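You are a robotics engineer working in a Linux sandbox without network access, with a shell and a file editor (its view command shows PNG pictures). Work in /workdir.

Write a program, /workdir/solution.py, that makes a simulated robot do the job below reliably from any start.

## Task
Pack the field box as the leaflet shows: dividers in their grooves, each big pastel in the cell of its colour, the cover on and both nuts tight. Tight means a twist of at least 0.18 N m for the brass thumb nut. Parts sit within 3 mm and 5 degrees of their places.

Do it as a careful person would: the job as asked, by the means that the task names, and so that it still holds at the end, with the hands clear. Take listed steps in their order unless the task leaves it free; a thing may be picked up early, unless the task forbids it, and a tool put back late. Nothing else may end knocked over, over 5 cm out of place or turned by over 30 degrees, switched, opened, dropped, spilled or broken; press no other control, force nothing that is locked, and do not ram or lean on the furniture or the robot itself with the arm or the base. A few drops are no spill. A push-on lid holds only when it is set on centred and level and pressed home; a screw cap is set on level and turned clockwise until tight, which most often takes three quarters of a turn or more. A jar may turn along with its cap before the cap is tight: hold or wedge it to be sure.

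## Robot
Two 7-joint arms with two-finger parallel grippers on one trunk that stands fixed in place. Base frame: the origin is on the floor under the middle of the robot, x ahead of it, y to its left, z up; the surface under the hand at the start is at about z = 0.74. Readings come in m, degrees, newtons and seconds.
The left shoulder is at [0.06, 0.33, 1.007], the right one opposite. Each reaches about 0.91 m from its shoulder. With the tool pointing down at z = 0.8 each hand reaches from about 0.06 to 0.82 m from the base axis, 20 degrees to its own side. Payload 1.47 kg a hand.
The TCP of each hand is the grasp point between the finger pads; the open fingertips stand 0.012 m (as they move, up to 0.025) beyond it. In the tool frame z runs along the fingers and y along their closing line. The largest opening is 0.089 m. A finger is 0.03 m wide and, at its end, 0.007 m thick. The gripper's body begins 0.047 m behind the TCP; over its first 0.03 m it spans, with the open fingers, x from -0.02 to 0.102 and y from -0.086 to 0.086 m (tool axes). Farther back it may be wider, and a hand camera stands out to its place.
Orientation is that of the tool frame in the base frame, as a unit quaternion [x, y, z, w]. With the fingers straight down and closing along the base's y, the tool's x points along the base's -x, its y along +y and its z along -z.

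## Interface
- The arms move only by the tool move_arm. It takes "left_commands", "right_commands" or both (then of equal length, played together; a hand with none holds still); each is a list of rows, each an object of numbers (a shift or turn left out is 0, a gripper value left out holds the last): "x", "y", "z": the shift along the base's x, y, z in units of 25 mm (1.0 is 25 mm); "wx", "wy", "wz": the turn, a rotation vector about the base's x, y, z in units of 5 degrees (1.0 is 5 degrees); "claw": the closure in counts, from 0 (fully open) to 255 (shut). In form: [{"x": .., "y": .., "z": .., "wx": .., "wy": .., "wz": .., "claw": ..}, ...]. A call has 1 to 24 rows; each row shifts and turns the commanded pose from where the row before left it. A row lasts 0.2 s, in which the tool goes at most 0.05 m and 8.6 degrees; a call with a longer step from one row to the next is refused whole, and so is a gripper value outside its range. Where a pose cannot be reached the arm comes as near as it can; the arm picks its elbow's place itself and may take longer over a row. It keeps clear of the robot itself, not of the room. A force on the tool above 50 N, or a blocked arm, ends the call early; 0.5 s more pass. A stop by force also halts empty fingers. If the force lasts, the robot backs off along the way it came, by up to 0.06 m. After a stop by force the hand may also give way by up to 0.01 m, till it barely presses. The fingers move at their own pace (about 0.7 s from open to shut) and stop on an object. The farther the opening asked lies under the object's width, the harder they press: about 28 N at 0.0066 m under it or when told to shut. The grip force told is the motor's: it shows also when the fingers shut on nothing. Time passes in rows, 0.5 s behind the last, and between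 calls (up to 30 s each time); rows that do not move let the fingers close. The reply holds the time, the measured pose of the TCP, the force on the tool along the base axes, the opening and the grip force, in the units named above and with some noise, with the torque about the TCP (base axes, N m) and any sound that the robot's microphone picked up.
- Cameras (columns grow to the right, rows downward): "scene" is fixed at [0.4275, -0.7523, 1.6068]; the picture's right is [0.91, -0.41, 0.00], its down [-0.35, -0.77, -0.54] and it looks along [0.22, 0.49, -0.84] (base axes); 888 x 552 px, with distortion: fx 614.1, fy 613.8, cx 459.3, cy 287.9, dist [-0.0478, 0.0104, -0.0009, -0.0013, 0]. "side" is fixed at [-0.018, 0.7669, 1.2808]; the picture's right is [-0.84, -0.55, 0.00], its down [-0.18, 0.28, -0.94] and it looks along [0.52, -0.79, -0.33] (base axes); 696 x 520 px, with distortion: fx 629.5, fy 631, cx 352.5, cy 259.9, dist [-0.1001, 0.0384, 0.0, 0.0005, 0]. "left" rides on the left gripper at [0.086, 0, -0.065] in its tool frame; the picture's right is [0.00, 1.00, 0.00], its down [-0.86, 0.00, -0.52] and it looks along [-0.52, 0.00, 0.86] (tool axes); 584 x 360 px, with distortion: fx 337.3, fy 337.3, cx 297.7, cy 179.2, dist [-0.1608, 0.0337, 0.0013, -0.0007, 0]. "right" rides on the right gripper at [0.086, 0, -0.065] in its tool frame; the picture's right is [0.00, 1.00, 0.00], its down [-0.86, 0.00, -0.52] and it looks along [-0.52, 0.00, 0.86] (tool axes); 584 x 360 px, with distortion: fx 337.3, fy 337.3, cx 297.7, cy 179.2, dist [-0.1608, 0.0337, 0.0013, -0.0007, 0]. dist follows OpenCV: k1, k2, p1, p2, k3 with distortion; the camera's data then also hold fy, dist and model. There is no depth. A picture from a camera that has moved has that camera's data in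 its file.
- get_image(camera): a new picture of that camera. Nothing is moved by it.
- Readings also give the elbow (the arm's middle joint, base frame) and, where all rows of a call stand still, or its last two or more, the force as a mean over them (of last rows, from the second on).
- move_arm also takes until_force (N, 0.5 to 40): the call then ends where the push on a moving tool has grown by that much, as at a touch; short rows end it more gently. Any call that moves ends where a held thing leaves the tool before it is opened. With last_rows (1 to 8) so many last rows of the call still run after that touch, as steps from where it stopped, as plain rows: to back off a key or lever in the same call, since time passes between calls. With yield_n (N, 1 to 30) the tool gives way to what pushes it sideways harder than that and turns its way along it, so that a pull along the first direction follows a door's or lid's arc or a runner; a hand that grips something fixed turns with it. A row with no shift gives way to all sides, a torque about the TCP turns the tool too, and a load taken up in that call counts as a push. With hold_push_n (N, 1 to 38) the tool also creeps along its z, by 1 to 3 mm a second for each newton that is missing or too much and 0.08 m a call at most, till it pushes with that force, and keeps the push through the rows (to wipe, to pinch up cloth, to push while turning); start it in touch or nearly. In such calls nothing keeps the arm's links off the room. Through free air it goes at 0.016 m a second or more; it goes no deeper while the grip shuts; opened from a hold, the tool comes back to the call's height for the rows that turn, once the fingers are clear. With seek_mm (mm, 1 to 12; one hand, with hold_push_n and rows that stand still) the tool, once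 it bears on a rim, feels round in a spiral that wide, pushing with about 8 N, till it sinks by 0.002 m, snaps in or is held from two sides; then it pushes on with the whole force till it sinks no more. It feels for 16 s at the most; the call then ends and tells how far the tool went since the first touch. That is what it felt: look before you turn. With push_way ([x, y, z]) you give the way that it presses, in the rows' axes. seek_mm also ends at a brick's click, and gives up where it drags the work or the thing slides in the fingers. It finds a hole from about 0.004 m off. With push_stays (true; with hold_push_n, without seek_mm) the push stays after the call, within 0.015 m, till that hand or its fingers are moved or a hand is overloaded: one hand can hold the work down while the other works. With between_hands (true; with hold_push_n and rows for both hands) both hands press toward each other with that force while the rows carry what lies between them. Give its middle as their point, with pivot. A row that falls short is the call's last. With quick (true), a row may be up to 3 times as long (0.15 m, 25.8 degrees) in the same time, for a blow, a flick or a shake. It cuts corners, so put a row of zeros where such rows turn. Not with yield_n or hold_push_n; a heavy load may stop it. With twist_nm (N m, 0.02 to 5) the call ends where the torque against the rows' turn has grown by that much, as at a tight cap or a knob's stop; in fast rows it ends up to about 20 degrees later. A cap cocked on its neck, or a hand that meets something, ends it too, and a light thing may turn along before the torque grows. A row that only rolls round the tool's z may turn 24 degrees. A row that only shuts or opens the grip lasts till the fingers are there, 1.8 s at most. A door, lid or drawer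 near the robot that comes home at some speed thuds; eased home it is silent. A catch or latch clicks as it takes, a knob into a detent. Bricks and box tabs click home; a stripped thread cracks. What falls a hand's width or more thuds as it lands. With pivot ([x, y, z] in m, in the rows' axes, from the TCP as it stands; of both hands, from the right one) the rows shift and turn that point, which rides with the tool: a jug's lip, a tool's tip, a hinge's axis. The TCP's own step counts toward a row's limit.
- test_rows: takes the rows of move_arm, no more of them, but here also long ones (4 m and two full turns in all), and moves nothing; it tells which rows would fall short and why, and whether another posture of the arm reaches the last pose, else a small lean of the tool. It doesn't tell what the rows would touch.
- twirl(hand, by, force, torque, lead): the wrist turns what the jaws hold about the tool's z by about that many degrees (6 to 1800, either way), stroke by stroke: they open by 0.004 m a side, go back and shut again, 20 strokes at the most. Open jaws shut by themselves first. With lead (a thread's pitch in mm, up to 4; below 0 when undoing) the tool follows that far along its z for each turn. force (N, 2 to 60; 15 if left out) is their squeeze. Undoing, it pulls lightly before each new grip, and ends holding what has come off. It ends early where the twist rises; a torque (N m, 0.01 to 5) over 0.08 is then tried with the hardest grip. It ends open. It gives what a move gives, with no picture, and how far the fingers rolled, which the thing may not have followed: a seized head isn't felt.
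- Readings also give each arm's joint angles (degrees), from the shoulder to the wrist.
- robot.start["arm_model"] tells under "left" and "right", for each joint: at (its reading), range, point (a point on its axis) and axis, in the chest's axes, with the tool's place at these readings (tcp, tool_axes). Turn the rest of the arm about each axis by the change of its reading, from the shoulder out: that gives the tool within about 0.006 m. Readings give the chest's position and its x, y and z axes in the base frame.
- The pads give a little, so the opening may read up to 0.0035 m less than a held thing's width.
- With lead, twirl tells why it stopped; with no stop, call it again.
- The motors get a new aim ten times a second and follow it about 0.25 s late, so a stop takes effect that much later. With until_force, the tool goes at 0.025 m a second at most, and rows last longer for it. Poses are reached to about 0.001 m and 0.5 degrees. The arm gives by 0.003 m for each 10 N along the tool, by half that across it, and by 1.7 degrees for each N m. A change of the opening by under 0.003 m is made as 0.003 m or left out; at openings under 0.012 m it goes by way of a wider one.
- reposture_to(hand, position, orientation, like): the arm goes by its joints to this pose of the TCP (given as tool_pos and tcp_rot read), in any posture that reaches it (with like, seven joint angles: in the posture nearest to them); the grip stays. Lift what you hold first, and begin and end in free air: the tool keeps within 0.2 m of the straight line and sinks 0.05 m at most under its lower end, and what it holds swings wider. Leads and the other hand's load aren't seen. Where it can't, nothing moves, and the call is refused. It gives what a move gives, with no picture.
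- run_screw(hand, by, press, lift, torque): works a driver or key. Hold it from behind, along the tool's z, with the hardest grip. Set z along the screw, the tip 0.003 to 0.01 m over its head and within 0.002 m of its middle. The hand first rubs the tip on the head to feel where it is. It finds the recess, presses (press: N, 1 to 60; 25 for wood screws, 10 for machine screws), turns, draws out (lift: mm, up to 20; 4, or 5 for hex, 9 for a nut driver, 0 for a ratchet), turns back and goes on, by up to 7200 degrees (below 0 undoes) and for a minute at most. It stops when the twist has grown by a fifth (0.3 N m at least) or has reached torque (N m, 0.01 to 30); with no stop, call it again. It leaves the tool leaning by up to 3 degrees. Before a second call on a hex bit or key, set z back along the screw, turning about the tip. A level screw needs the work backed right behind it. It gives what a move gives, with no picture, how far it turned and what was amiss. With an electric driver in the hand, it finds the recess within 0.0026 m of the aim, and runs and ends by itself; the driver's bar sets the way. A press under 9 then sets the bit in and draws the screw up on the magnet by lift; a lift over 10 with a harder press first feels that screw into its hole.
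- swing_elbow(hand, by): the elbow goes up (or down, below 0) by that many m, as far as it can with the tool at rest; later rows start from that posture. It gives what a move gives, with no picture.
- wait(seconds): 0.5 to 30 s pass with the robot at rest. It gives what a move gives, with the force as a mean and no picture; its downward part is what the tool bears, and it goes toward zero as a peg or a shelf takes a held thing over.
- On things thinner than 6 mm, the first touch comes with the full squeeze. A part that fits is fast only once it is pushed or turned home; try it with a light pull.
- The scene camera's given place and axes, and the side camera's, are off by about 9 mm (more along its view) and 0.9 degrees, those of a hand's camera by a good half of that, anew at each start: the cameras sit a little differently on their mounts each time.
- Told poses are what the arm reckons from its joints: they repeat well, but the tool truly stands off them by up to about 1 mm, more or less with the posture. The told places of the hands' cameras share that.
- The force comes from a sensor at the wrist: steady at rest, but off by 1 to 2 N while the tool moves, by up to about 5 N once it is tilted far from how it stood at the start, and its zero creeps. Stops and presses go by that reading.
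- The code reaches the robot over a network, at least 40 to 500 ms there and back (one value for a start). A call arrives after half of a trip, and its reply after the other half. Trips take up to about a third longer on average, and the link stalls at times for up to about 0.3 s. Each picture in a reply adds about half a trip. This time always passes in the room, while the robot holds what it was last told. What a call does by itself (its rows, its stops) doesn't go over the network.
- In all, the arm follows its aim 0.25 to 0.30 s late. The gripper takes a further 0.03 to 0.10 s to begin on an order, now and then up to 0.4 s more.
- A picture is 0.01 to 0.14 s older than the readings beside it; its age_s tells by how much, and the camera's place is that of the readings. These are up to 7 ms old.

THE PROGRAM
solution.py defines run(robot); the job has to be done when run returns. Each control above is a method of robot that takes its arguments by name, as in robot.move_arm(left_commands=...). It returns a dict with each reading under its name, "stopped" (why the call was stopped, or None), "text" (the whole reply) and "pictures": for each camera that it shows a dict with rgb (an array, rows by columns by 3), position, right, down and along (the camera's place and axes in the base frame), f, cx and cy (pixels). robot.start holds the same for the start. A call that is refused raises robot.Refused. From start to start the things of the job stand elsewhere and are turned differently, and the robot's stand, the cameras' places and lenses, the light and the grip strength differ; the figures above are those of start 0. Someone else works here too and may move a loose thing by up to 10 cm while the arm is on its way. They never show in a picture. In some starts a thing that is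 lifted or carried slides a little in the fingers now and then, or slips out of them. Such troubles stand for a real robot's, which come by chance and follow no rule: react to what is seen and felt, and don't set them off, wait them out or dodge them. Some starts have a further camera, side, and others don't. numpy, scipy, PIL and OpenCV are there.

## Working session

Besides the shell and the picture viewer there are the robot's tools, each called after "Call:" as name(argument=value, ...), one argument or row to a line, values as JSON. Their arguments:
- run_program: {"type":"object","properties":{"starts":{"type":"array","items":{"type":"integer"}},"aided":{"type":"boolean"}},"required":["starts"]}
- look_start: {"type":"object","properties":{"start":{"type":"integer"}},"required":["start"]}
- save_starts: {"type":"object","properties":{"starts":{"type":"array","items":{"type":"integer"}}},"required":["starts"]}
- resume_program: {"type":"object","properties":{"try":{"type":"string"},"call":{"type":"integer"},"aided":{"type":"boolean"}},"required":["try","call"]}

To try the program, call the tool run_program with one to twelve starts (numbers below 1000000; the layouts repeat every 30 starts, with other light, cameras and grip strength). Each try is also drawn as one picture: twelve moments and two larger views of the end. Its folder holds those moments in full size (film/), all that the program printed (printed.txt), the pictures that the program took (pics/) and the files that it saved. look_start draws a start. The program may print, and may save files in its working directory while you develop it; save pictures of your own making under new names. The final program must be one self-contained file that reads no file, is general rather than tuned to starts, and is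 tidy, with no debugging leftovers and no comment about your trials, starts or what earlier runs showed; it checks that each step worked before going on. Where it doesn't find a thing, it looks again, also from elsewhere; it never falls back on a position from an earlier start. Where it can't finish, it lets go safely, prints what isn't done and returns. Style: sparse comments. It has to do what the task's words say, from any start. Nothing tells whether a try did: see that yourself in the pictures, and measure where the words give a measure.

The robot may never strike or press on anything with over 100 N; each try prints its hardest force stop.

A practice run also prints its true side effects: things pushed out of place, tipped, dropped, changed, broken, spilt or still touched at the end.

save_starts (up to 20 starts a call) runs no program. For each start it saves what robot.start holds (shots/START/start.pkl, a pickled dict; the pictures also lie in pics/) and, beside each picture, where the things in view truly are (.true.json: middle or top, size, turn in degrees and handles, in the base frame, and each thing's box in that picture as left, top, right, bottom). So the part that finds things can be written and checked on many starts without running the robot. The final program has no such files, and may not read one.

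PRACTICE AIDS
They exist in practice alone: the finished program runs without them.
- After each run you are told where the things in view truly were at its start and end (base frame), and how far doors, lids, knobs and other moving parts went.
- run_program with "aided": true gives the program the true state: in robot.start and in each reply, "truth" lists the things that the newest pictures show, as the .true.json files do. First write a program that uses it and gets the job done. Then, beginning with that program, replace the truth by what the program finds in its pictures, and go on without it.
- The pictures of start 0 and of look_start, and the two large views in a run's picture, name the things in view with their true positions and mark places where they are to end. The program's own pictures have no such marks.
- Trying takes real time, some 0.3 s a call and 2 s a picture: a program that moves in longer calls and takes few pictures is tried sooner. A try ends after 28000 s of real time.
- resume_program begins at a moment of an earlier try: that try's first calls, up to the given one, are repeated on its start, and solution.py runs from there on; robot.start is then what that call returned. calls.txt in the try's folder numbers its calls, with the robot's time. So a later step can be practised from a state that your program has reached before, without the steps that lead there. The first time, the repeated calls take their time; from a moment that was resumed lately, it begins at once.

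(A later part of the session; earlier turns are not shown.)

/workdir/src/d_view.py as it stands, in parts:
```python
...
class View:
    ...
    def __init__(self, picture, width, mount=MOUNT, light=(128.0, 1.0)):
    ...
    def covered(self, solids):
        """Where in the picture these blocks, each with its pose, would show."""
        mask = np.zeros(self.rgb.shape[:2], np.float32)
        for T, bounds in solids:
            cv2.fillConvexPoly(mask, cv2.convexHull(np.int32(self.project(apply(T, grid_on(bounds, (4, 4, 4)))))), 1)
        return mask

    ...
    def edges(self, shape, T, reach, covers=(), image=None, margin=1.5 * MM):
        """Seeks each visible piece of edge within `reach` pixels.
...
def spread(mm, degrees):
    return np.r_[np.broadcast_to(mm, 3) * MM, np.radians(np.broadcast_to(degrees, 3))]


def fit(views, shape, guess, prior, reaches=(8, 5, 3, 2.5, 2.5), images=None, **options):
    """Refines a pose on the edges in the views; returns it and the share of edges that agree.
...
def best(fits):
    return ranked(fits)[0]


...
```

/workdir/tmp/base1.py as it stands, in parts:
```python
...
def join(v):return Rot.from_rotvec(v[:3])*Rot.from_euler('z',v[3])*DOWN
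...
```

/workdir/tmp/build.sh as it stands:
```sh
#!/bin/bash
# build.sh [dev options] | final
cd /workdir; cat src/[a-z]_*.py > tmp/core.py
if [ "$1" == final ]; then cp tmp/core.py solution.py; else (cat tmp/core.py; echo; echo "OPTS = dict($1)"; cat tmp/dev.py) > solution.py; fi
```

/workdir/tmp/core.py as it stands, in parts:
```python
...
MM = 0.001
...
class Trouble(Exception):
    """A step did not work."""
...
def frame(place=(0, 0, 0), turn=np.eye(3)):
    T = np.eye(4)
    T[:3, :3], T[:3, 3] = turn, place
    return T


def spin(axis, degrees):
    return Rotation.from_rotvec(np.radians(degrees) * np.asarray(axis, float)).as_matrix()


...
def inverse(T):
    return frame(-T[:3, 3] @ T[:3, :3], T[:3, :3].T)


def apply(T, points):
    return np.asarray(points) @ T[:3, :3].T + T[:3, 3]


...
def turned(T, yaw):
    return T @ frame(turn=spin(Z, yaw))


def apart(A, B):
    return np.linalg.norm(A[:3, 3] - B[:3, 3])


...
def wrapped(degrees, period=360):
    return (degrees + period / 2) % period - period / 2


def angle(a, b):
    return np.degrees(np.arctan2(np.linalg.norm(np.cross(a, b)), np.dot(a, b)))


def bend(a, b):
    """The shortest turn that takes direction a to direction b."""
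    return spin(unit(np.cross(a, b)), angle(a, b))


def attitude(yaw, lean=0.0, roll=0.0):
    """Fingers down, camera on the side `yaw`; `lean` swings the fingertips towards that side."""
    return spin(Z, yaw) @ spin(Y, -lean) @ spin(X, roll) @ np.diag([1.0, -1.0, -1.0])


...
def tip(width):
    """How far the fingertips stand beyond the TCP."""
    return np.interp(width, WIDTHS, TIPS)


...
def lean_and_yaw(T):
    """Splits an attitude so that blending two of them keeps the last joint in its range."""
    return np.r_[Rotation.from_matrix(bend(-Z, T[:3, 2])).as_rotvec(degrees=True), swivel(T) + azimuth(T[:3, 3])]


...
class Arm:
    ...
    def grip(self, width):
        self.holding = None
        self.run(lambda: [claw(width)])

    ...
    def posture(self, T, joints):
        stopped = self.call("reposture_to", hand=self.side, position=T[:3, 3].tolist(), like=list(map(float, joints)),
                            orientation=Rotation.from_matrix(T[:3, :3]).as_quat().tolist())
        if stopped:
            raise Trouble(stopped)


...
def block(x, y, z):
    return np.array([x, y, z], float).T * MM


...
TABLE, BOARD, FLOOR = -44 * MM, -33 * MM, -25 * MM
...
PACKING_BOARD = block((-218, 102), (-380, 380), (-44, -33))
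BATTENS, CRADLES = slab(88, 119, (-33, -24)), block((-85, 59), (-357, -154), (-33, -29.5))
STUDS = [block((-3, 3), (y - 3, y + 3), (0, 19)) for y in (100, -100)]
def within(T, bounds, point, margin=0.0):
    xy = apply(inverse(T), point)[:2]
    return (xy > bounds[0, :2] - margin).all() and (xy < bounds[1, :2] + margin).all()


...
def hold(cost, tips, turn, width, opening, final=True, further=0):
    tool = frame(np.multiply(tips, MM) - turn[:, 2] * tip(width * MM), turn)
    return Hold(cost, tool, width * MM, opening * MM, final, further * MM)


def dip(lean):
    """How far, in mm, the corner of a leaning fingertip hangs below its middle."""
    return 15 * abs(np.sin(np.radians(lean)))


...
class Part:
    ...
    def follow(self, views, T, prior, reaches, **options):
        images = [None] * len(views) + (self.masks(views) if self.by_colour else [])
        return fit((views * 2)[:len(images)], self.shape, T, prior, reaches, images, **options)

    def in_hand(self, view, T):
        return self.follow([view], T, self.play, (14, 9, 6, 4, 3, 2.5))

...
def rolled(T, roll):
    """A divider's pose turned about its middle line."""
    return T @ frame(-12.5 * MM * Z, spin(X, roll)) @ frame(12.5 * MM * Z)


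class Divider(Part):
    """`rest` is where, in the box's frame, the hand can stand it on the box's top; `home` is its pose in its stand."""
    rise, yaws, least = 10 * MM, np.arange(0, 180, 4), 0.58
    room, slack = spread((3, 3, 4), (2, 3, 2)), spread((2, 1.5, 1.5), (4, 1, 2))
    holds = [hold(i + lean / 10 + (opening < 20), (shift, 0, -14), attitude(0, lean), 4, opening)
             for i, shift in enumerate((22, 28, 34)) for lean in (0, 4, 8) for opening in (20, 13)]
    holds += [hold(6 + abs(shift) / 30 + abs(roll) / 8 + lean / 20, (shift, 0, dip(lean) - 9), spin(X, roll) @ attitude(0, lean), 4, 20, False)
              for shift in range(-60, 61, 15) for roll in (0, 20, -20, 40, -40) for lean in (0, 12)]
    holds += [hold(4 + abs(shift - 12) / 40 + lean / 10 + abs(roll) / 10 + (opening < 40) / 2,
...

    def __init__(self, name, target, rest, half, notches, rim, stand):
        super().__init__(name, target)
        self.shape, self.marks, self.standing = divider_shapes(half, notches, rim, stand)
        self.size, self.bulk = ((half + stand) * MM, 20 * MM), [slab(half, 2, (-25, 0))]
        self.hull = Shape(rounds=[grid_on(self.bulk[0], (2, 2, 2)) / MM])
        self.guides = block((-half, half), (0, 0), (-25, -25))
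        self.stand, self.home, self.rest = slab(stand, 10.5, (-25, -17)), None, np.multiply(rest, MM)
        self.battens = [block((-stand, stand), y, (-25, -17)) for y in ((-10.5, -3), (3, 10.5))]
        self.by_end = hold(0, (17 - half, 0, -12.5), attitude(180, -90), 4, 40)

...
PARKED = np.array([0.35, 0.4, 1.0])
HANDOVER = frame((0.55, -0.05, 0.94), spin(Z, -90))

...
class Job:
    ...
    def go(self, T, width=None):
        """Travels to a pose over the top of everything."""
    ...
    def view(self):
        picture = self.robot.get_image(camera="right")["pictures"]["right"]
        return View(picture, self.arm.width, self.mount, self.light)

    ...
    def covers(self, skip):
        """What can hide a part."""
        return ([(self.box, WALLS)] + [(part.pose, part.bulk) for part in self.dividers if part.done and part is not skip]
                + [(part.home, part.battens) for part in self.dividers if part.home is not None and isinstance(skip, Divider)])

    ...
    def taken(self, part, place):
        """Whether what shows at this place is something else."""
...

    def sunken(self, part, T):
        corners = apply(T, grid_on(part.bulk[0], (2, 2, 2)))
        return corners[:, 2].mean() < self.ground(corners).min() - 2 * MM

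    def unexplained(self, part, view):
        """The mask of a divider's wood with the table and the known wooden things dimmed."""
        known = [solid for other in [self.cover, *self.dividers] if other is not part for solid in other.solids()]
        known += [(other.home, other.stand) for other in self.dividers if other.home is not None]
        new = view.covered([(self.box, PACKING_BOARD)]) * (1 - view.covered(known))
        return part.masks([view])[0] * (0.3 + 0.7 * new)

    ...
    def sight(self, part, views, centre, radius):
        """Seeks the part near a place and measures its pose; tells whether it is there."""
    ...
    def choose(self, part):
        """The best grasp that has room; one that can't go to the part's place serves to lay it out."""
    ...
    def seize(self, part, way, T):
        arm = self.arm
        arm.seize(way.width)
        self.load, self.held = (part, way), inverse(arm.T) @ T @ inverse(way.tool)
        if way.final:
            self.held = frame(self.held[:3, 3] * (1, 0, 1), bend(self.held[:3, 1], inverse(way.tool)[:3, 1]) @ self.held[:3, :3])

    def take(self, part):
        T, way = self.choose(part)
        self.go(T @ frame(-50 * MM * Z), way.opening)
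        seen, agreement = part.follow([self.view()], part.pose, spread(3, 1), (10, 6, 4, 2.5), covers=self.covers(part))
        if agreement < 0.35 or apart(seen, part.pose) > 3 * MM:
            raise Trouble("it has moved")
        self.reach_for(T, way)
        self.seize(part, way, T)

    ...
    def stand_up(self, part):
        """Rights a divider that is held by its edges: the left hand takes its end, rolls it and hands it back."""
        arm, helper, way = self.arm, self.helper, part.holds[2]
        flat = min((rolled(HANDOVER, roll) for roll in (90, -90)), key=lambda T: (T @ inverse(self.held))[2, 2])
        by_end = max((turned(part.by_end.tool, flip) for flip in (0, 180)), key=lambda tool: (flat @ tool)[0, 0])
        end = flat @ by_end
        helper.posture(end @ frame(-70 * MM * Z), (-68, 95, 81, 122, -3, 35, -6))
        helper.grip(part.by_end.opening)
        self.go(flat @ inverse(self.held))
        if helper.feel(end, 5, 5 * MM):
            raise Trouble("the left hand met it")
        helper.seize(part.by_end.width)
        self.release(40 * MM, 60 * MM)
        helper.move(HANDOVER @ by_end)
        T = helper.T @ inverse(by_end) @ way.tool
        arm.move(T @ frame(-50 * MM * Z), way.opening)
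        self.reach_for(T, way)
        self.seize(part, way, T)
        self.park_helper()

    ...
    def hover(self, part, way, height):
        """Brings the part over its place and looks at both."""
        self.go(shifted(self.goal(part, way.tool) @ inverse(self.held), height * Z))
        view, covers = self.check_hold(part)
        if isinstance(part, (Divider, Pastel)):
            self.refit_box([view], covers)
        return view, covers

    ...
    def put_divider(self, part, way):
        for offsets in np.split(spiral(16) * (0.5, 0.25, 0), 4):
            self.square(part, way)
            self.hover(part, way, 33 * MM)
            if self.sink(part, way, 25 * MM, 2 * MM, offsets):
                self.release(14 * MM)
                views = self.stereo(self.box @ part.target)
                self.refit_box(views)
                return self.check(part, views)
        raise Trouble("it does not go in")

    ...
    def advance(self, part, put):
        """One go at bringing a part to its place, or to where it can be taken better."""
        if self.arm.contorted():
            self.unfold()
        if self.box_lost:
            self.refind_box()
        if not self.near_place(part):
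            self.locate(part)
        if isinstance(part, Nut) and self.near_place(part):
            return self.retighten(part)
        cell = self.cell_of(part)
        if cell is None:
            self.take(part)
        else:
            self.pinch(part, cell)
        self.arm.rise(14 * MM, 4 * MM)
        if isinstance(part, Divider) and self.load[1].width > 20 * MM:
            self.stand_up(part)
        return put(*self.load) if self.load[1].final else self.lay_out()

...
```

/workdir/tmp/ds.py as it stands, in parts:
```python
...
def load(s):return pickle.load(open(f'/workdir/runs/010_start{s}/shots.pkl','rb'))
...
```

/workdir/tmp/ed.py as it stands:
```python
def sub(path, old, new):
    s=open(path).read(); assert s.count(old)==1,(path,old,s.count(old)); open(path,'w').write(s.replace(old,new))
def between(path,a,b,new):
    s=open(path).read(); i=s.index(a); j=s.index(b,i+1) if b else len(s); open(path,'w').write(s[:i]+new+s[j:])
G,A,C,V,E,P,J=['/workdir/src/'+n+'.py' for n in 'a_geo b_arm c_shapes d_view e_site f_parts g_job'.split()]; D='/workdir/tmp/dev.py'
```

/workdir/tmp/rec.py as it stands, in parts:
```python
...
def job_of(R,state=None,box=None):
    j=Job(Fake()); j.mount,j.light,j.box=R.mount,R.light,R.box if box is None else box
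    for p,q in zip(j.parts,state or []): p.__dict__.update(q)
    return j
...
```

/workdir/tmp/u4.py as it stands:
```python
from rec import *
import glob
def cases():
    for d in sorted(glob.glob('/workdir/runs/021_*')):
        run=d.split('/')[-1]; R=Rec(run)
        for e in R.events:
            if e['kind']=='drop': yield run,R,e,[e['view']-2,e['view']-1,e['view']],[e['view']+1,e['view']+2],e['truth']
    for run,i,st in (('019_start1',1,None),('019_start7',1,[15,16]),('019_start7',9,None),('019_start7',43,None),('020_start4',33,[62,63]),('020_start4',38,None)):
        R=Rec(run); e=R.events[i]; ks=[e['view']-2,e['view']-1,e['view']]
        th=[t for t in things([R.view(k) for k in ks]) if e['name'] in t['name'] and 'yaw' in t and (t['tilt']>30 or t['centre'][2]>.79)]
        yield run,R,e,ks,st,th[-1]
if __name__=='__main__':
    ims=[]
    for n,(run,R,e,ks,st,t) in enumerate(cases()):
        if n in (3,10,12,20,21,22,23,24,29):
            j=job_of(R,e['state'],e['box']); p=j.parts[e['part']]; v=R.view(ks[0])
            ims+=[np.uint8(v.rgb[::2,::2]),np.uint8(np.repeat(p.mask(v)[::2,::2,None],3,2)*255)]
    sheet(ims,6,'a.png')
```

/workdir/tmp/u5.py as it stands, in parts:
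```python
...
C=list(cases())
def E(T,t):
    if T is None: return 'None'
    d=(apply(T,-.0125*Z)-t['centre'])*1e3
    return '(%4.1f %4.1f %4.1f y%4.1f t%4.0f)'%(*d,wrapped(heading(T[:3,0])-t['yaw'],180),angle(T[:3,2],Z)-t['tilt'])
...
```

```bash
cd /workdir/tmp; cat > u7.py <<'E'
from u5 import *
def dump(n):
    run,R,e,ks,st,t=C[n]
    j=job_of(R,e['state'],e['box']); p=j.parts[e['part']]; p.pose=None; log=[]
    old=p.refine
    def tum(v,*a,**k):
        T,q=old(v,*a,**k)
        if q>.5 and not j.taken(p,apply(T,-.0125*Z)) and not j.sunken(p,T): log.append((n,len(v),T,q))
        return T,q
    p.refine=tum
    j.sight(p,[R.view(k) for k in ks],e['centre'],.17)
    if st and 'T' in e and e['T'] is not None: j.sight(p,[R.view(k) for k in st],np.array(t['centre']),.03)
    return log
if __name__=='__main__':
    cv2.setNumThreads(1)
    pickle.dump(sum(mp.Pool(2).map(dump,range(len(C)),1),[]),open('fits.pkl','wb'))
E
export OMP_NUM_THREADS=1 OPENBLAS_NUM_THREADS=1; time python u7.py
cat > u8.py <<'E'
from u5 import *
L=pickle.load(open('fits.pkl','rb')); seen=[]; V={}
for n,nv,T,q in L:
    if any(n==m and nv==k and apart(T,U)<.002 for m,k,U in seen): continue
    seen.append((n,nv,T))
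    run,R,e,ks,st,t=C[n]
    j=job_of(R,e['state'],e['box']); p=j.parts[e['part']]; p.pose=None
    if (n,nv) not in V: V={(n,nv):[R.view(k) for k in (ks if nv==3 else st)]}
    vs=V[n,nv]
    f=[v.edges(p.marks,T,2.5,covers=j.covers(p)) for v in vs]; pts,sl,off,w=map(np.concatenate,zip(*f))
    half=p.bulk[0][1,0]; s=np.exp(-off**2/2)
    ln=np.concatenate([np.minimum(1,1)*np.ones(len(x[0])) for x in f])
    g=[pts[:,0]>half-.002,pts[:,0]<.002-half,np.abs(pts[:,0])<half-.002]
    d=np.linalg.norm(apply(T,-.0125*Z)-t['centre'])
    tl=abs(wrapped(angle(T[:3,2],Z)-t['tilt']))
    if d>.008 or q>.68 or n==10: print('GOOD' if d<.004 and tl<12 else 'near' if d<.008 else 'BAD ',n,nv,'%.2f'%q,' '.join('%.2f(%d)'%((s*w)[k].mean() if k.any() else -1,k.sum()) for k in g),E(T,t) if d>.004 else '')
E
python u8.py | sort -s -k1,1 | awk '{c[$1]++; if(c[$1]<45) print}'
```

```text
BAD  0 3 0.61 0.06(69) 0.03(109) 0.05(50) (-106.4 38.5 -20.3 y 0.0 t  34)
BAD  0 3 0.58 0.06(67) 0.02(107) 0.04(84) (-106.5 37.7 -20.4 y-0.0 t 146)
BAD  0 3 0.58 0.02(67) 0.14(38) 0.04(42) (-107.2 -121.8 -21.9 y 0.1 t  34)
BAD  0 3 0.56 0.02(65) 0.14(37) 0.05(108) (-107.2 -122.2 -21.9 y 0.1 t 146)
BAD  0 3 0.61 0.01(46) 0.16(24) 0.07(47) (-107.2 -132.6 -21.9 y-0.1 t  34)
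BAD  1 3 0.69 0.10(84) 0.11(85) 0.07(57) (-4.0 -0.7 -13.1 y 0.0 t   1)
BAD  1 3 0.56 0.10(84) 0.05(64) 0.06(50) (-2.9  0.3 -9.8 y-2.9 t   9)
BAD  1 3 0.53 0.10(84) 0.06(64) 0.04(92) (-3.0  0.9 -10.1 y-2.9 t 171)
BAD  1 3 0.64 0.07(67) 0.04(107) 0.07(55) (-47.6 38.2 -22.7 y 0.1 t  24)
BAD  1 3 0.60 0.07(67) 0.04(107) 0.05(112) (-47.6 37.3 -22.8 y 0.0 t 156)
BAD  1 3 0.53 0.08(66) 0.02(105) 0.08(58) (-39.5 25.7 -0.0 y 0.1 t  15)
BAD  2 3 0.61 0.09(65) 0.07(105) 0.08(46) (-3.2 -2.0 -9.8 y 3.0 t  10)
BAD  2 3 0.55 0.09(65) 0.07(105) 0.04(94) (-3.3 -2.1 -10.0 y 3.0 t 170)
BAD  2 3 0.55 0.12(85) 0.06(64) 0.04(100) (-2.8  0.8 -8.6 y-2.8 t 171)
BAD  4 3 0.69 0.04(88) 0.08(70) 0.00(37) (-108.0 -77.4 -21.9 y-0.1 t  34)
BAD  4 3 0.68 0.03(88) 0.09(70) 0.01(76) (-108.2 -103.8 -22.2 y-0.0 t 146)
BAD  5 3 0.56 0.07(67) 0.02(105) 0.07(58) (-40.3 14.0 -0.1 y 0.0 t  15)
BAD  5 3 0.50 0.07(67) 0.02(105) 0.03(110) (-40.3 14.1 -0.0 y-0.0 t 165)
BAD  5 3 0.59 0.03(86) 0.06(23) 0.07(57) (-40.4 -108.5 -0.4 y-0.1 t  15)
BAD  7 3 0.53 0.09(84) 0.08(105) 0.05(47) (-3.5  0.8 -8.8 y 0.0 t   5)
BAD  7 3 0.53 0.09(84) 0.08(105) 0.05(96) (-3.5  0.8 -8.8 y 0.0 t 166)
BAD  7 3 0.61 0.02(47) 0.02(97) 0.05(55) (-110.1 35.2 -24.2 y 0.5 t  30)
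BAD  7 3 0.59 0.02(45) 0.02(94) 0.04(114) (-110.0 33.7 -24.1 y 0.5 t 140)
BAD  7 3 0.63 0.02(45) 0.01(92) 0.05(55) (-110.0 32.9 -24.0 y 0.5 t  30)
BAD  7 3 0.57 0.02(45) 0.01(84) 0.04(114) (-110.0 28.7 -24.0 y 0.4 t 140)
BAD  7 3 0.62 0.03(87) 0.07(69) 0.01(38) (-109.5 -71.7 -23.5 y-0.1 t  30)
BAD  7 3 0.57 0.03(87) 0.07(69) 0.00(87) (-109.5 -71.9 -23.5 y-0.0 t 140)
BAD  7 3 0.69 0.12(65) 0.08(105) 0.19(18) (-1.1  0.1 -12.0 y 1.1 t   8)
BAD  7 3 0.64 0.11(65) 0.09(105) 0.09(91) (-1.2  0.8 -12.2 y 1.2 t 162)
BAD  7 3 0.66 0.04(87) 0.06(69) 0.02(41) (-109.5 -44.0 -23.5 y 0.2 t  30)
BAD  7 3 0.61 0.04(87) 0.06(69) 0.01(76) (-109.4 -44.8 -23.4 y 0.2 t 140)
BAD  9 3 0.51 0.04(85) 0.05(105) 0.07(59) ( 1.2  0.2 15.1 y 0.1 t   2)
BAD  16 3 0.52 0.12(64) 0.10(105) 0.12(18) (-0.7 -0.3 -13.8 y 2.0 t  39)
BAD  16 3 0.57 0.07(84) 0.12(86) 0.12(25) ( 0.0 -0.5 -11.6 y-0.4 t  39)
BAD  16 3 0.54 0.07(84) 0.12(71) 0.08(70) (-0.1 -0.5 -12.1 y-0.5 t 125)
BAD  16 3 0.52 0.04(65) 0.09(105) 0.13(57) ( 1.5 13.6  9.9 y 1.4 t   7)
BAD  18 3 0.79 0.01(63) 0.03(64) 0.06(55) (-108.7 -10.5 -23.0 y 0.2 t  34)
BAD  18 3 0.74 0.01(63) 0.03(64) 0.04(114) (-108.7 -10.6 -23.0 y 0.2 t 146)
BAD  18 3 0.73 0.11(45) -1.00(0) 0.05(55) (-99.8 -132.0 -9.8 y 9.4 t  38)
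BAD  18 3 0.65 0.11(45) -1.00(0) 0.03(116) (-99.9 -132.0 -10.0 y 9.3 t 142)
BAD  18 3 0.67 0.08(45) 0.05(84) 0.08(58) (-96.5 11.0 -1.8 y 0.2 t  25)
BAD  18 3 0.59 0.08(46) 0.03(84) 0.03(110) (-96.5  5.6 -1.8 y 0.3 t 154)
BAD  18 3 0.60 0.11(85) 0.07(64) 0.05(54) (-2.7  1.3 -9.4 y-3.4 t  10)
BAD  18 3 0.54 0.11(85) 0.07(64) 0.03(96) (-2.7  1.6 -9.4 y-3.3 t 170)
GOOD 0 3 0.86 0.16(85) 0.15(86) 0.08(37) 
GOOD 0 2 0.86 0.25(44) 0.29(42) 0.15(26) 
GOOD 1 3 0.82 0.18(84) 0.15(86) 0.07(47) 
GOOD 1 2 0.87 0.26(44) 0.31(42) 0.18(28) 
GOOD 2 3 0.87 0.19(85) 0.16(86) 0.11(43) 
GOOD 2 2 0.88 0.34(42) 0.26(44) 0.18(26) 
GOOD 3 3 0.85 0.36(84) 0.31(47) 0.32(98) 
GOOD 3 2 0.68 0.44(44) 0.24(25) 0.34(65) 
GOOD 4 3 0.78 0.13(85) 0.14(86) 0.07(53) 
GOOD 4 2 0.84 0.23(44) 0.24(42) 0.16(28) 
GOOD 5 3 0.80 0.15(85) 0.14(91) 0.08(57) 
GOOD 5 2 0.86 0.25(44) 0.28(42) 0.12(28) 
GOOD 6 3 0.86 0.16(84) 0.19(63) 0.10(56) 
GOOD 6 2 0.84 0.31(42) 0.23(44) 0.15(28) 
GOOD 7 3 0.84 0.13(86) 0.10(105) 0.08(44) 
GOOD 7 2 0.85 0.23(44) 0.26(42) 0.16(28) 
GOOD 8 3 0.75 0.14(85) 0.12(105) 0.07(51) 
GOOD 8 2 0.79 0.29(42) 0.20(44) 0.14(30) 
GOOD 9 3 0.82 0.15(86) 0.08(105) 0.07(12) 
GOOD 9 2 0.77 0.23(45) 0.16(42) 0.12(33) 
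GOOD 10 3 0.61 0.08(65) 0.19(105) 0.09(99) 
GOOD 10 3 0.69 0.16(84) 0.18(105) 0.14(108) 
GOOD 10 2 0.59 0.40(45) 0.12(24) 0.10(68) 
GOOD 11 3 0.75 0.18(65) 0.12(65) 0.16(318) 
GOOD 11 2 0.82 0.20(38) 0.32(42) 0.26(212) 
GOOD 12 3 0.80 0.34(64) 0.27(105) 0.24(87) 
GOOD 12 3 0.68 0.33(64) 0.27(105) 0.05(108) 
GOOD 12 2 0.80 0.53(44) 0.45(29) 0.44(65) 
GOOD 13 3 0.87 0.21(84) 0.27(63) 0.26(79) 
GOOD 13 2 0.84 0.35(33) 0.43(43) 0.35(57) 
GOOD 14 3 0.82 0.28(86) 0.29(42) 0.26(85) 
GOOD 14 3 0.70 0.29(86) 0.28(42) 0.06(110) 
GOOD 14 2 0.71 0.48(44) 0.34(32) 0.34(65) 
GOOD 15 3 0.85 0.39(84) 0.27(42) 0.32(96) 
GOOD 15 2 0.73 0.54(44) 0.37(29) 0.31(65) 
GOOD 16 3 0.75 0.11(85) 0.11(105) 0.04(18) 
GOOD 16 3 0.69 0.11(84) 0.11(105) 0.08(56) 
GOOD 16 2 0.80 0.25(42) 0.25(44) 0.12(27) 
GOOD 16 2 0.69 0.14(42) 0.22(44) 0.16(44) 
GOOD 16 2 0.69 0.25(42) 0.20(48) 0.17(38) 
GOOD 17 3 0.76 0.26(63) 0.28(105) 0.26(85) 
GOOD 17 2 0.72 0.38(46) 0.38(36) 0.35(64) 
GOOD 18 3 0.79 0.15(85) 0.13(93) 0.09(47) 
GOOD 18 2 0.91 0.26(44) 0.31(42) 0.18(28) 
near 0 3 0.77 0.16(85) 0.15(86) 0.06(109) 
near 0 3 0.73 0.14(86) 0.11(86) 0.07(110) 
near 0 2 0.69 0.25(44) 0.29(42) 0.05(72) 
near 1 2 0.71 0.26(44) 0.31(42) 0.05(72) 
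near 2 3 0.77 0.19(85) 0.16(86) 0.06(109) 
near 2 3 0.68 0.14(84) 0.16(87) 0.07(108) 
near 2 2 0.70 0.34(42) 0.26(44) 0.05(72) 
near 4 3 0.73 0.13(85) 0.14(86) 0.06(109) 
near 4 2 0.72 0.23(44) 0.24(42) 0.06(72) 
near 5 3 0.73 0.15(85) 0.13(93) 0.06(109) 
near 5 2 0.79 0.25(44) 0.28(42) 0.07(72) 
near 6 3 0.79 0.16(84) 0.19(63) 0.06(110) 
near 6 2 0.78 0.31(42) 0.23(44) 0.08(72) 
near 9 3 0.73 0.13(85) 0.09(105) 0.06(109) 
near 10 3 0.58 0.07(65) 0.19(105) 0.04(81) 
near 10 2 0.58 0.40(45) 0.12(24) 0.03(57) 
near 10 2 0.51 0.35(45) 0.00(21) 0.11(72) ( 3.6  0.2  5.2 y-0.1 t  -6)
near 11 3 0.72 0.17(85) 0.09(65) 0.09(177) (-1.6  1.6 -4.6 y-1.0 t 176)
near 11 3 0.69 0.12(65) 0.11(66) 0.08(174) 
near 11 2 0.77 0.28(42) 0.29(42) 0.10(87) 
near 13 3 0.73 0.21(84) 0.28(63) 0.04(110) 
near 13 2 0.73 0.35(33) 0.43(43) 0.05(72) 
near 18 3 0.72 0.13(85) 0.08(94) 0.06(109) 
near 18 2 0.72 0.25(44) 0.28(42) 0.05(72) 
near 21 3 0.72 0.34(64) 0.35(105) 0.06(107) 
near 26 3 0.75 0.25(66) 0.28(63) 0.05(109) 
real	5m3.672s
user	9m50.060s
sys	0m2.176s
```

```bash
cd /workdir/tmp; cat > e6.py <<'E'
from ed import *
between(J,'    def sunken(','    def unexplained','''    def sunken(self, part, T):
        points = apply(T, part.shape.points[::5])
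        return any(z < (BOARD if within(self.box, PACKING_BOARD, point, -5 * MM) else TABLE) - 5 * MM
                   for point, z in zip(points, points[:, 2] - self.box[2, 3]))

''')
sub(J,'view.covered([(self.box, PACKING_BOARD)])','view.covered([(self.box, BOARD_TOP)])')
sub(E,'BATTENS, CRADLES =','BOARD_TOP = block((-212, 96), (-374, 374), (-33, -33))\nBATTENS, CRADLES =')
sub(J,'within(self.box, PACKING_BOARD, point, -5 * MM)','within(self.box, BOARD_TOP, point)')
sub(J,'''        self.load, self.held = (part, way), inverse(arm.T) @ T @ inverse(way.tool)
        if way.final:
            self.held = frame(self.held[:3, 3] * (1, 0, 1), bend(self.held[:3, 1], inverse(way.tool)[:3, 1]) @ self.held[:3, :3])
''','''        self.load, self.held = (part, way), part.gripped(inverse(arm.T) @ T @ inverse(way.tool), way)
''')
sub(P,'''    def in_hand(self, view, T):
        return self.follow([view], T, self.play''','''    def gripped(self, held, way):
        """Its pose in the tool's frame once the pads have drawn it to their middle."""
        if not way.final:
            return held
        return frame(held[:3, 3] * (1, 0, 1), bend(held[:3, 1], inverse(way.tool)[:3, 1]) @ held[:3, :3])

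    def in_hand(self, view, T):
        return self.follow([view], T, self.play''')
sub(P,'''    def in_hand(self, view, T):
        T, _ = fit([view], self.shape, T, spread((0.01, 0.5''','''    def gripped(self, held, way):
        across = held[:3, 1 if way.width < 10 * MM else 2]
        turn = bend(across, Y * np.sign(across[1])) @ held[:3, :3]
        return frame(apply(held, -12.5 * MM * Z) * (1, 0, 1), turn) @ frame(12.5 * MM * Z)

    def in_hand(self, view, T):
        T, _ = fit([view], self.shape, T, spread((0.01, 0.5''')
between(P,'class Divider(Part):','    def __init__(self, name, target, rest','''def divider_holds():
    """From the top as it goes into the box; else by its faces or edges, any way round, for the left hand to right it."""
    holds = [hold(i + lean / 10 + (opening < 20), (shift, 0, -14), attitude(0, lean), 4, opening)
             for i, shift in enumerate((26, 32, 21)) for lean in (0, 4, 8) for opening in (20, 13)]
    for shift, roll, lean in itertools.product(range(-24, 61, 12), (0, 15, -15, 30, -30), (0, 8, 16, -8)):
        cost = 4 + abs(shift - 12) / 40 + abs(lean) / 10 + abs(roll) / 10
        for side, width, opening, reach in ((0, 4, 20, 3), (180, 4, 20, 3), (90, 25, 40, 0), (-90, 25, 40, 0), (90, 25, 31, 0), (-90, 25, 31, 0)):
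            tips = spin(X, side) @ (shift, 0, dip(lean) + reach) - 12.5 * Z
            holds.append(hold(cost + (opening == 31) / 2, tips, spin(X, side + roll) @ attitude(0, lean), width, opening, False, 3))
    return holds


class Divider(Part):
    """`rest` is where, in the box's frame, the hand can stand it on a wall; `home` is its pose in its stand."""
    rise, yaws, least, holds = 10 * MM, np.arange(0, 180, 4), 0.58, divider_holds()
    room, slack = spread((3, 3, 4), (2, 3, 2)), spread((2, 1.5, 1.5), (4, 1, 2))

''')
sub(J,'''        """Rights a divider that is held by its edges: the left hand takes its end, rolls it and hands it back."""
        arm, helper, way = self.arm, self.helper, part.holds[2]
        flat = min((rolled(HANDOVER, roll) for roll in (90, -90)), key=lambda T: (T @ inverse(self.held))[2, 2])
        by_end = max((turned(part.by_end.tool, flip) for flip in (0, 180)), key=lambda tool: (flat @ tool)[0, 0])
        end = flat @ by_end
        helper.posture(end @ frame(-70 * MM * Z), (-68, 95, 81, 122, -3, 35, -6))
        helper.grip(part.by_end.opening)
        self.go(flat @ inverse(self.held))
''','''        """Rights a divider: the left hand takes its end, rolls it upright and hands it back."""
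        arm, helper, way = self.arm, self.helper, part.holds[2]
        offered = min((rolled(HANDOVER, roll) for roll in (0, 90, 180, 270)), key=lambda T: (T @ inverse(self.held))[2, 2])
        by_end = max((turned(part.by_end.tool, flip) for flip in (0, 180)), key=lambda tool: (offered @ tool)[:3, 0] @ (X - Z))
        end = offered @ by_end
        helper.posture(end @ frame(-70 * MM * Z), (-68, 95, 81, 122, -3, 35, -6 - 90 * end[2, 0]))
        helper.grip(part.by_end.opening)
        self.go(offered @ inverse(self.held))
''')
sub(J,'if isinstance(part, Divider) and self.load[1].width > 20 * MM:','if isinstance(part, Divider) and not self.load[1].final:')
sub(J,'(0.55, -0.05, 0.94)','(0.57, -0.05, 0.94)')
sub(J,'''            self.hover(part, way, 33 * MM)
''','''            self.hover(part, way, 33 * MM)
            if not 18.5 * MM < inverse(self.held)[0, 3] < 50 * MM:
                raise Trouble("it has slid in the fingers")
''')
E
python e6.py; cat > u9.py <<'E'
from u5 import *
L=pickle.load(open('fits.pkl','rb'))
for n in range(len(C)):
    run,R,e,ks,st,t=C[n]
    c=[(T,q+(nv==2)) for m,nv,T,q in L if m==n and np.linalg.norm(apply(T,-.0125*Z)-t['centre'])<.004]
    if not c: print(n,'none'); continue
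    j=job_of(R,e['state'],e['box']); p=j.parts[e['part']]; p.pose=best(c)[0]; t0=time.process_time()
    try:
        T,w=j.choose(p); held=p.gripped(inverse(w.tool),w); v=lean_and_yaw(T)
        print(n,'t%d'%t['tilt'],'cost %.1f'%w.cost,w.width,w.opening,w.final,'lean %.0f %.0f yaw %.0f'%(v[0],v[1],v[3]),'shift %.0f'%(inverse(held)[0,3]*1e3),'%.1fs'%(time.process_time()-t0))
    except Trouble as x: print(n,t,x)
E
python u9.py
```

```text
0 t0 cost 0.4 0.004 0.02 True lean 4 -0 yaw 90 shift 24 0.1s
1 t0 cost 0.0 0.004 0.02 True lean -0 1 yaw 90 shift 26 0.0s
2 t0 cost 0.0 0.004 0.02 True lean 0 -0 yaw -90 shift 26 0.0s
3 t90 cost 4.0 0.025 0.04 False lean -3 -1 yaw 27 shift 12 0.2s
4 t0 cost 0.4 0.004 0.02 True lean 4 1 yaw 90 shift 24 0.1s
5 t0 cost 0.0 0.004 0.02 True lean -0 1 yaw 90 shift 26 0.0s
6 t0 cost 0.0 0.004 0.02 True lean -0 1 yaw -90 shift 26 0.0s
7 t5 cost 0.4 0.004 0.02 True lean 4 4 yaw 90 shift 24 0.1s
8 t0 cost 0.0 0.004 0.02 True lean 0 -1 yaw 90 shift 26 0.1s
9 t7 cost 0.0 0.004 0.02 True lean -0 8 yaw 90 shift 26 0.0s
10 t131 cost 5.5 0.025 0.04 False lean -0 -18 yaw -90 shift 12 0.2s
11 t0 cost 0.0 0.004 0.02 True lean 0 1 yaw 90 shift 26 0.0s
12 t90 cost 4.0 0.025 0.04 False lean -1 -2 yaw 68 shift 12 0.2s
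13 t58 cost 7.0 0.004 0.02 False lean 2 26 yaw -82 shift 12 0.3s
14 t88 cost 4.3 0.025 0.04 False lean -3 -3 yaw 18 shift 0 0.2s
15 t90 cost 4.0 0.025 0.04 False lean -2 -0 yaw 28 shift 12 0.2s
16 t8 cost 0.0 0.004 0.02 True lean 0 4 yaw -90 shift 26 0.0s
17 t78 cost 5.4 0.025 0.031 False lean -0 -14 yaw 82 shift 48 0.2s
18 t0 cost 0.0 0.004 0.02 True lean 0 -1 yaw 90 shift 26 0.0s
19 {'name': 'short divider', 'centre': [0.693, -0.322, 0.759], 'size': [0.146, 0.004, 0.025], 'yaw': 1.0, 'tilt': 58, 'foot_top_z': [0.75, 0.769]} the fingers have no room round it
20 t90 cost 4.0 0.025 0.04 False lean 0 2 yaw 80 shift 12 0.2s
21 t98 cost 4.0 0.025 0.04 False lean -9 -1 yaw -49 shift 12 0.3s
22 t90 cost 4.0 0.025 0.04 False lean -2 -2 yaw 52 shift 12 0.2s
23 t91 cost 4.0 0.025 0.04 False lean -2 -1 yaw 47 shift 12 0.2s
24 t90 cost 4.0 0.025 0.04 False lean 1 3 yaw 74 shift 12 0.3s
25 t101 cost 4.0 0.025 0.04 False lean -1 9 yaw -108 shift 12 0.3s
26 t1 cost 0.0 0.004 0.02 True lean 1 1 yaw -0 shift 26 0.0s
27 t90 cost 4.0 0.025 0.04 False lean 2 1 yaw -4 shift 12 0.2s
28 t90 cost 6.0 0.025 0.04 False lean 1 -8 yaw 177 shift 63 0.2s
29 t83 cost 4.9 0.025 0.04 False lean -0 -9 yaw 68 shift 48 0.2s
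```

```bash
cd /workdir/tmp; cat > e7.py <<'E'
from ed import *
sub(P,'range(-24, 61, 12), (0, 15','(0, 12, -12, 24, -24, 36, -36, 48, -48, 58, -58, 66, -66), (0, 15')
sub(J,'''        offered = min(''','''        if self.grasp_point()[0] < -20 * MM:
            self.held = turned(self.held, 180)
        offered = min(''')
sub(J,'if not 18.5 * MM < inverse(self.held)[0, 3] < 50 * MM:','if not 18 * MM < self.grasp_point()[0] < 50 * MM:')
sub(J,'''    def take(self, part):''','''    def grasp_point(self):
        """Where the fingertips are in the frame of the held part."""
        return apply(inverse(self.held), tip(self.arm.width) * Z)

    def take(self, part):''')
E
python e7.py; python u9.py | grep -v True; cd ..; bash tmp/build.sh "only=['Divider'], drop=dict(Divider=.7), fuse=(9,26), limit=1300"
```

```text
3 t90 cost 4.0 0.025 0.04 False lean -3 -1 yaw 27 shift 12 0.3s
10 t131 cost 5.5 0.025 0.04 False lean -0 -18 yaw -90 shift 12 0.4s
12 t90 cost 4.0 0.025 0.04 False lean -1 -2 yaw 68 shift 12 0.3s
13 t58 cost 7.0 0.004 0.02 False lean 2 26 yaw -82 shift 12 0.4s
14 t88 cost 4.3 0.025 0.04 False lean -3 -3 yaw 18 shift 0 0.3s
15 t90 cost 4.0 0.025 0.04 False lean -2 -0 yaw 28 shift 12 0.3s
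17 t78 cost 5.4 0.025 0.031 False lean -0 -14 yaw 82 shift 48 0.4s
19 t58 cost 7.5 0.025 0.04 False lean 20 -1 yaw 1 shift -66 0.5s
20 t90 cost 4.0 0.025 0.04 False lean 0 2 yaw 80 shift 12 0.3s
21 t98 cost 4.0 0.025 0.04 False lean -9 -1 yaw -49 shift 12 0.4s
22 t90 cost 4.0 0.025 0.04 False lean -2 -2 yaw 52 shift 12 0.3s
23 t91 cost 4.0 0.025 0.04 False lean -2 -1 yaw 47 shift 12 0.3s
24 t90 cost 4.0 0.025 0.04 False lean 1 3 yaw 74 shift 12 0.4s
25 t101 cost 4.0 0.025 0.04 False lean -1 9 yaw -108 shift 12 0.4s
27 t90 cost 4.0 0.025 0.04 False lean 2 1 yaw -4 shift 12 0.3s
28 t90 cost 5.5 0.025 0.04 False lean 2 -0 yaw -3 shift -48 0.4s
29 t83 cost 4.9 0.025 0.04 False lean -0 -9 yaw 68 shift 48 0.4s
```

```bash
cd /workdir; ls; wc -l src/*.py; cat tmp/build.sh; cat tmp/ed.py
```

```text
pics
runs
shots
solution.py
src
start0
tmp
   85 src/a_geo.py
  145 src/b_arm.py
  139 src/c_shapes.py
  245 src/d_view.py
   61 src/e_site.py
  266 src/f_parts.py
  622 src/g_job.py
 1563 total
#!/bin/bash
# build.sh [dev options] | final
cd /workdir; cat src/[a-z]_*.py > tmp/core.py
if [ "$1" == final ]; then cp tmp/core.py solution.py; else (cat tmp/core.py; echo; echo "OPTS = dict($1)"; cat tmp/dev.py) > solution.py; fi
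def sub(path, old, new):
    s=open(path).read(); assert s.count(old)==1,(path,old,s.count(old)); open(path,'w').write(s.replace(old,new))
def between(path,a,b,new):
    s=open(path).read(); i=s.index(a); j=s.index(b,i+1) if b else len(s); open(path,'w').write(s[:i]+new+s[j:])
G,A,C,V,E,P,J=['/workdir/src/'+n+'.py' for n in 'a_geo b_arm c_shapes d_view e_site f_parts g_job'.split()]; D='/workdir/tmp/dev.py'
```

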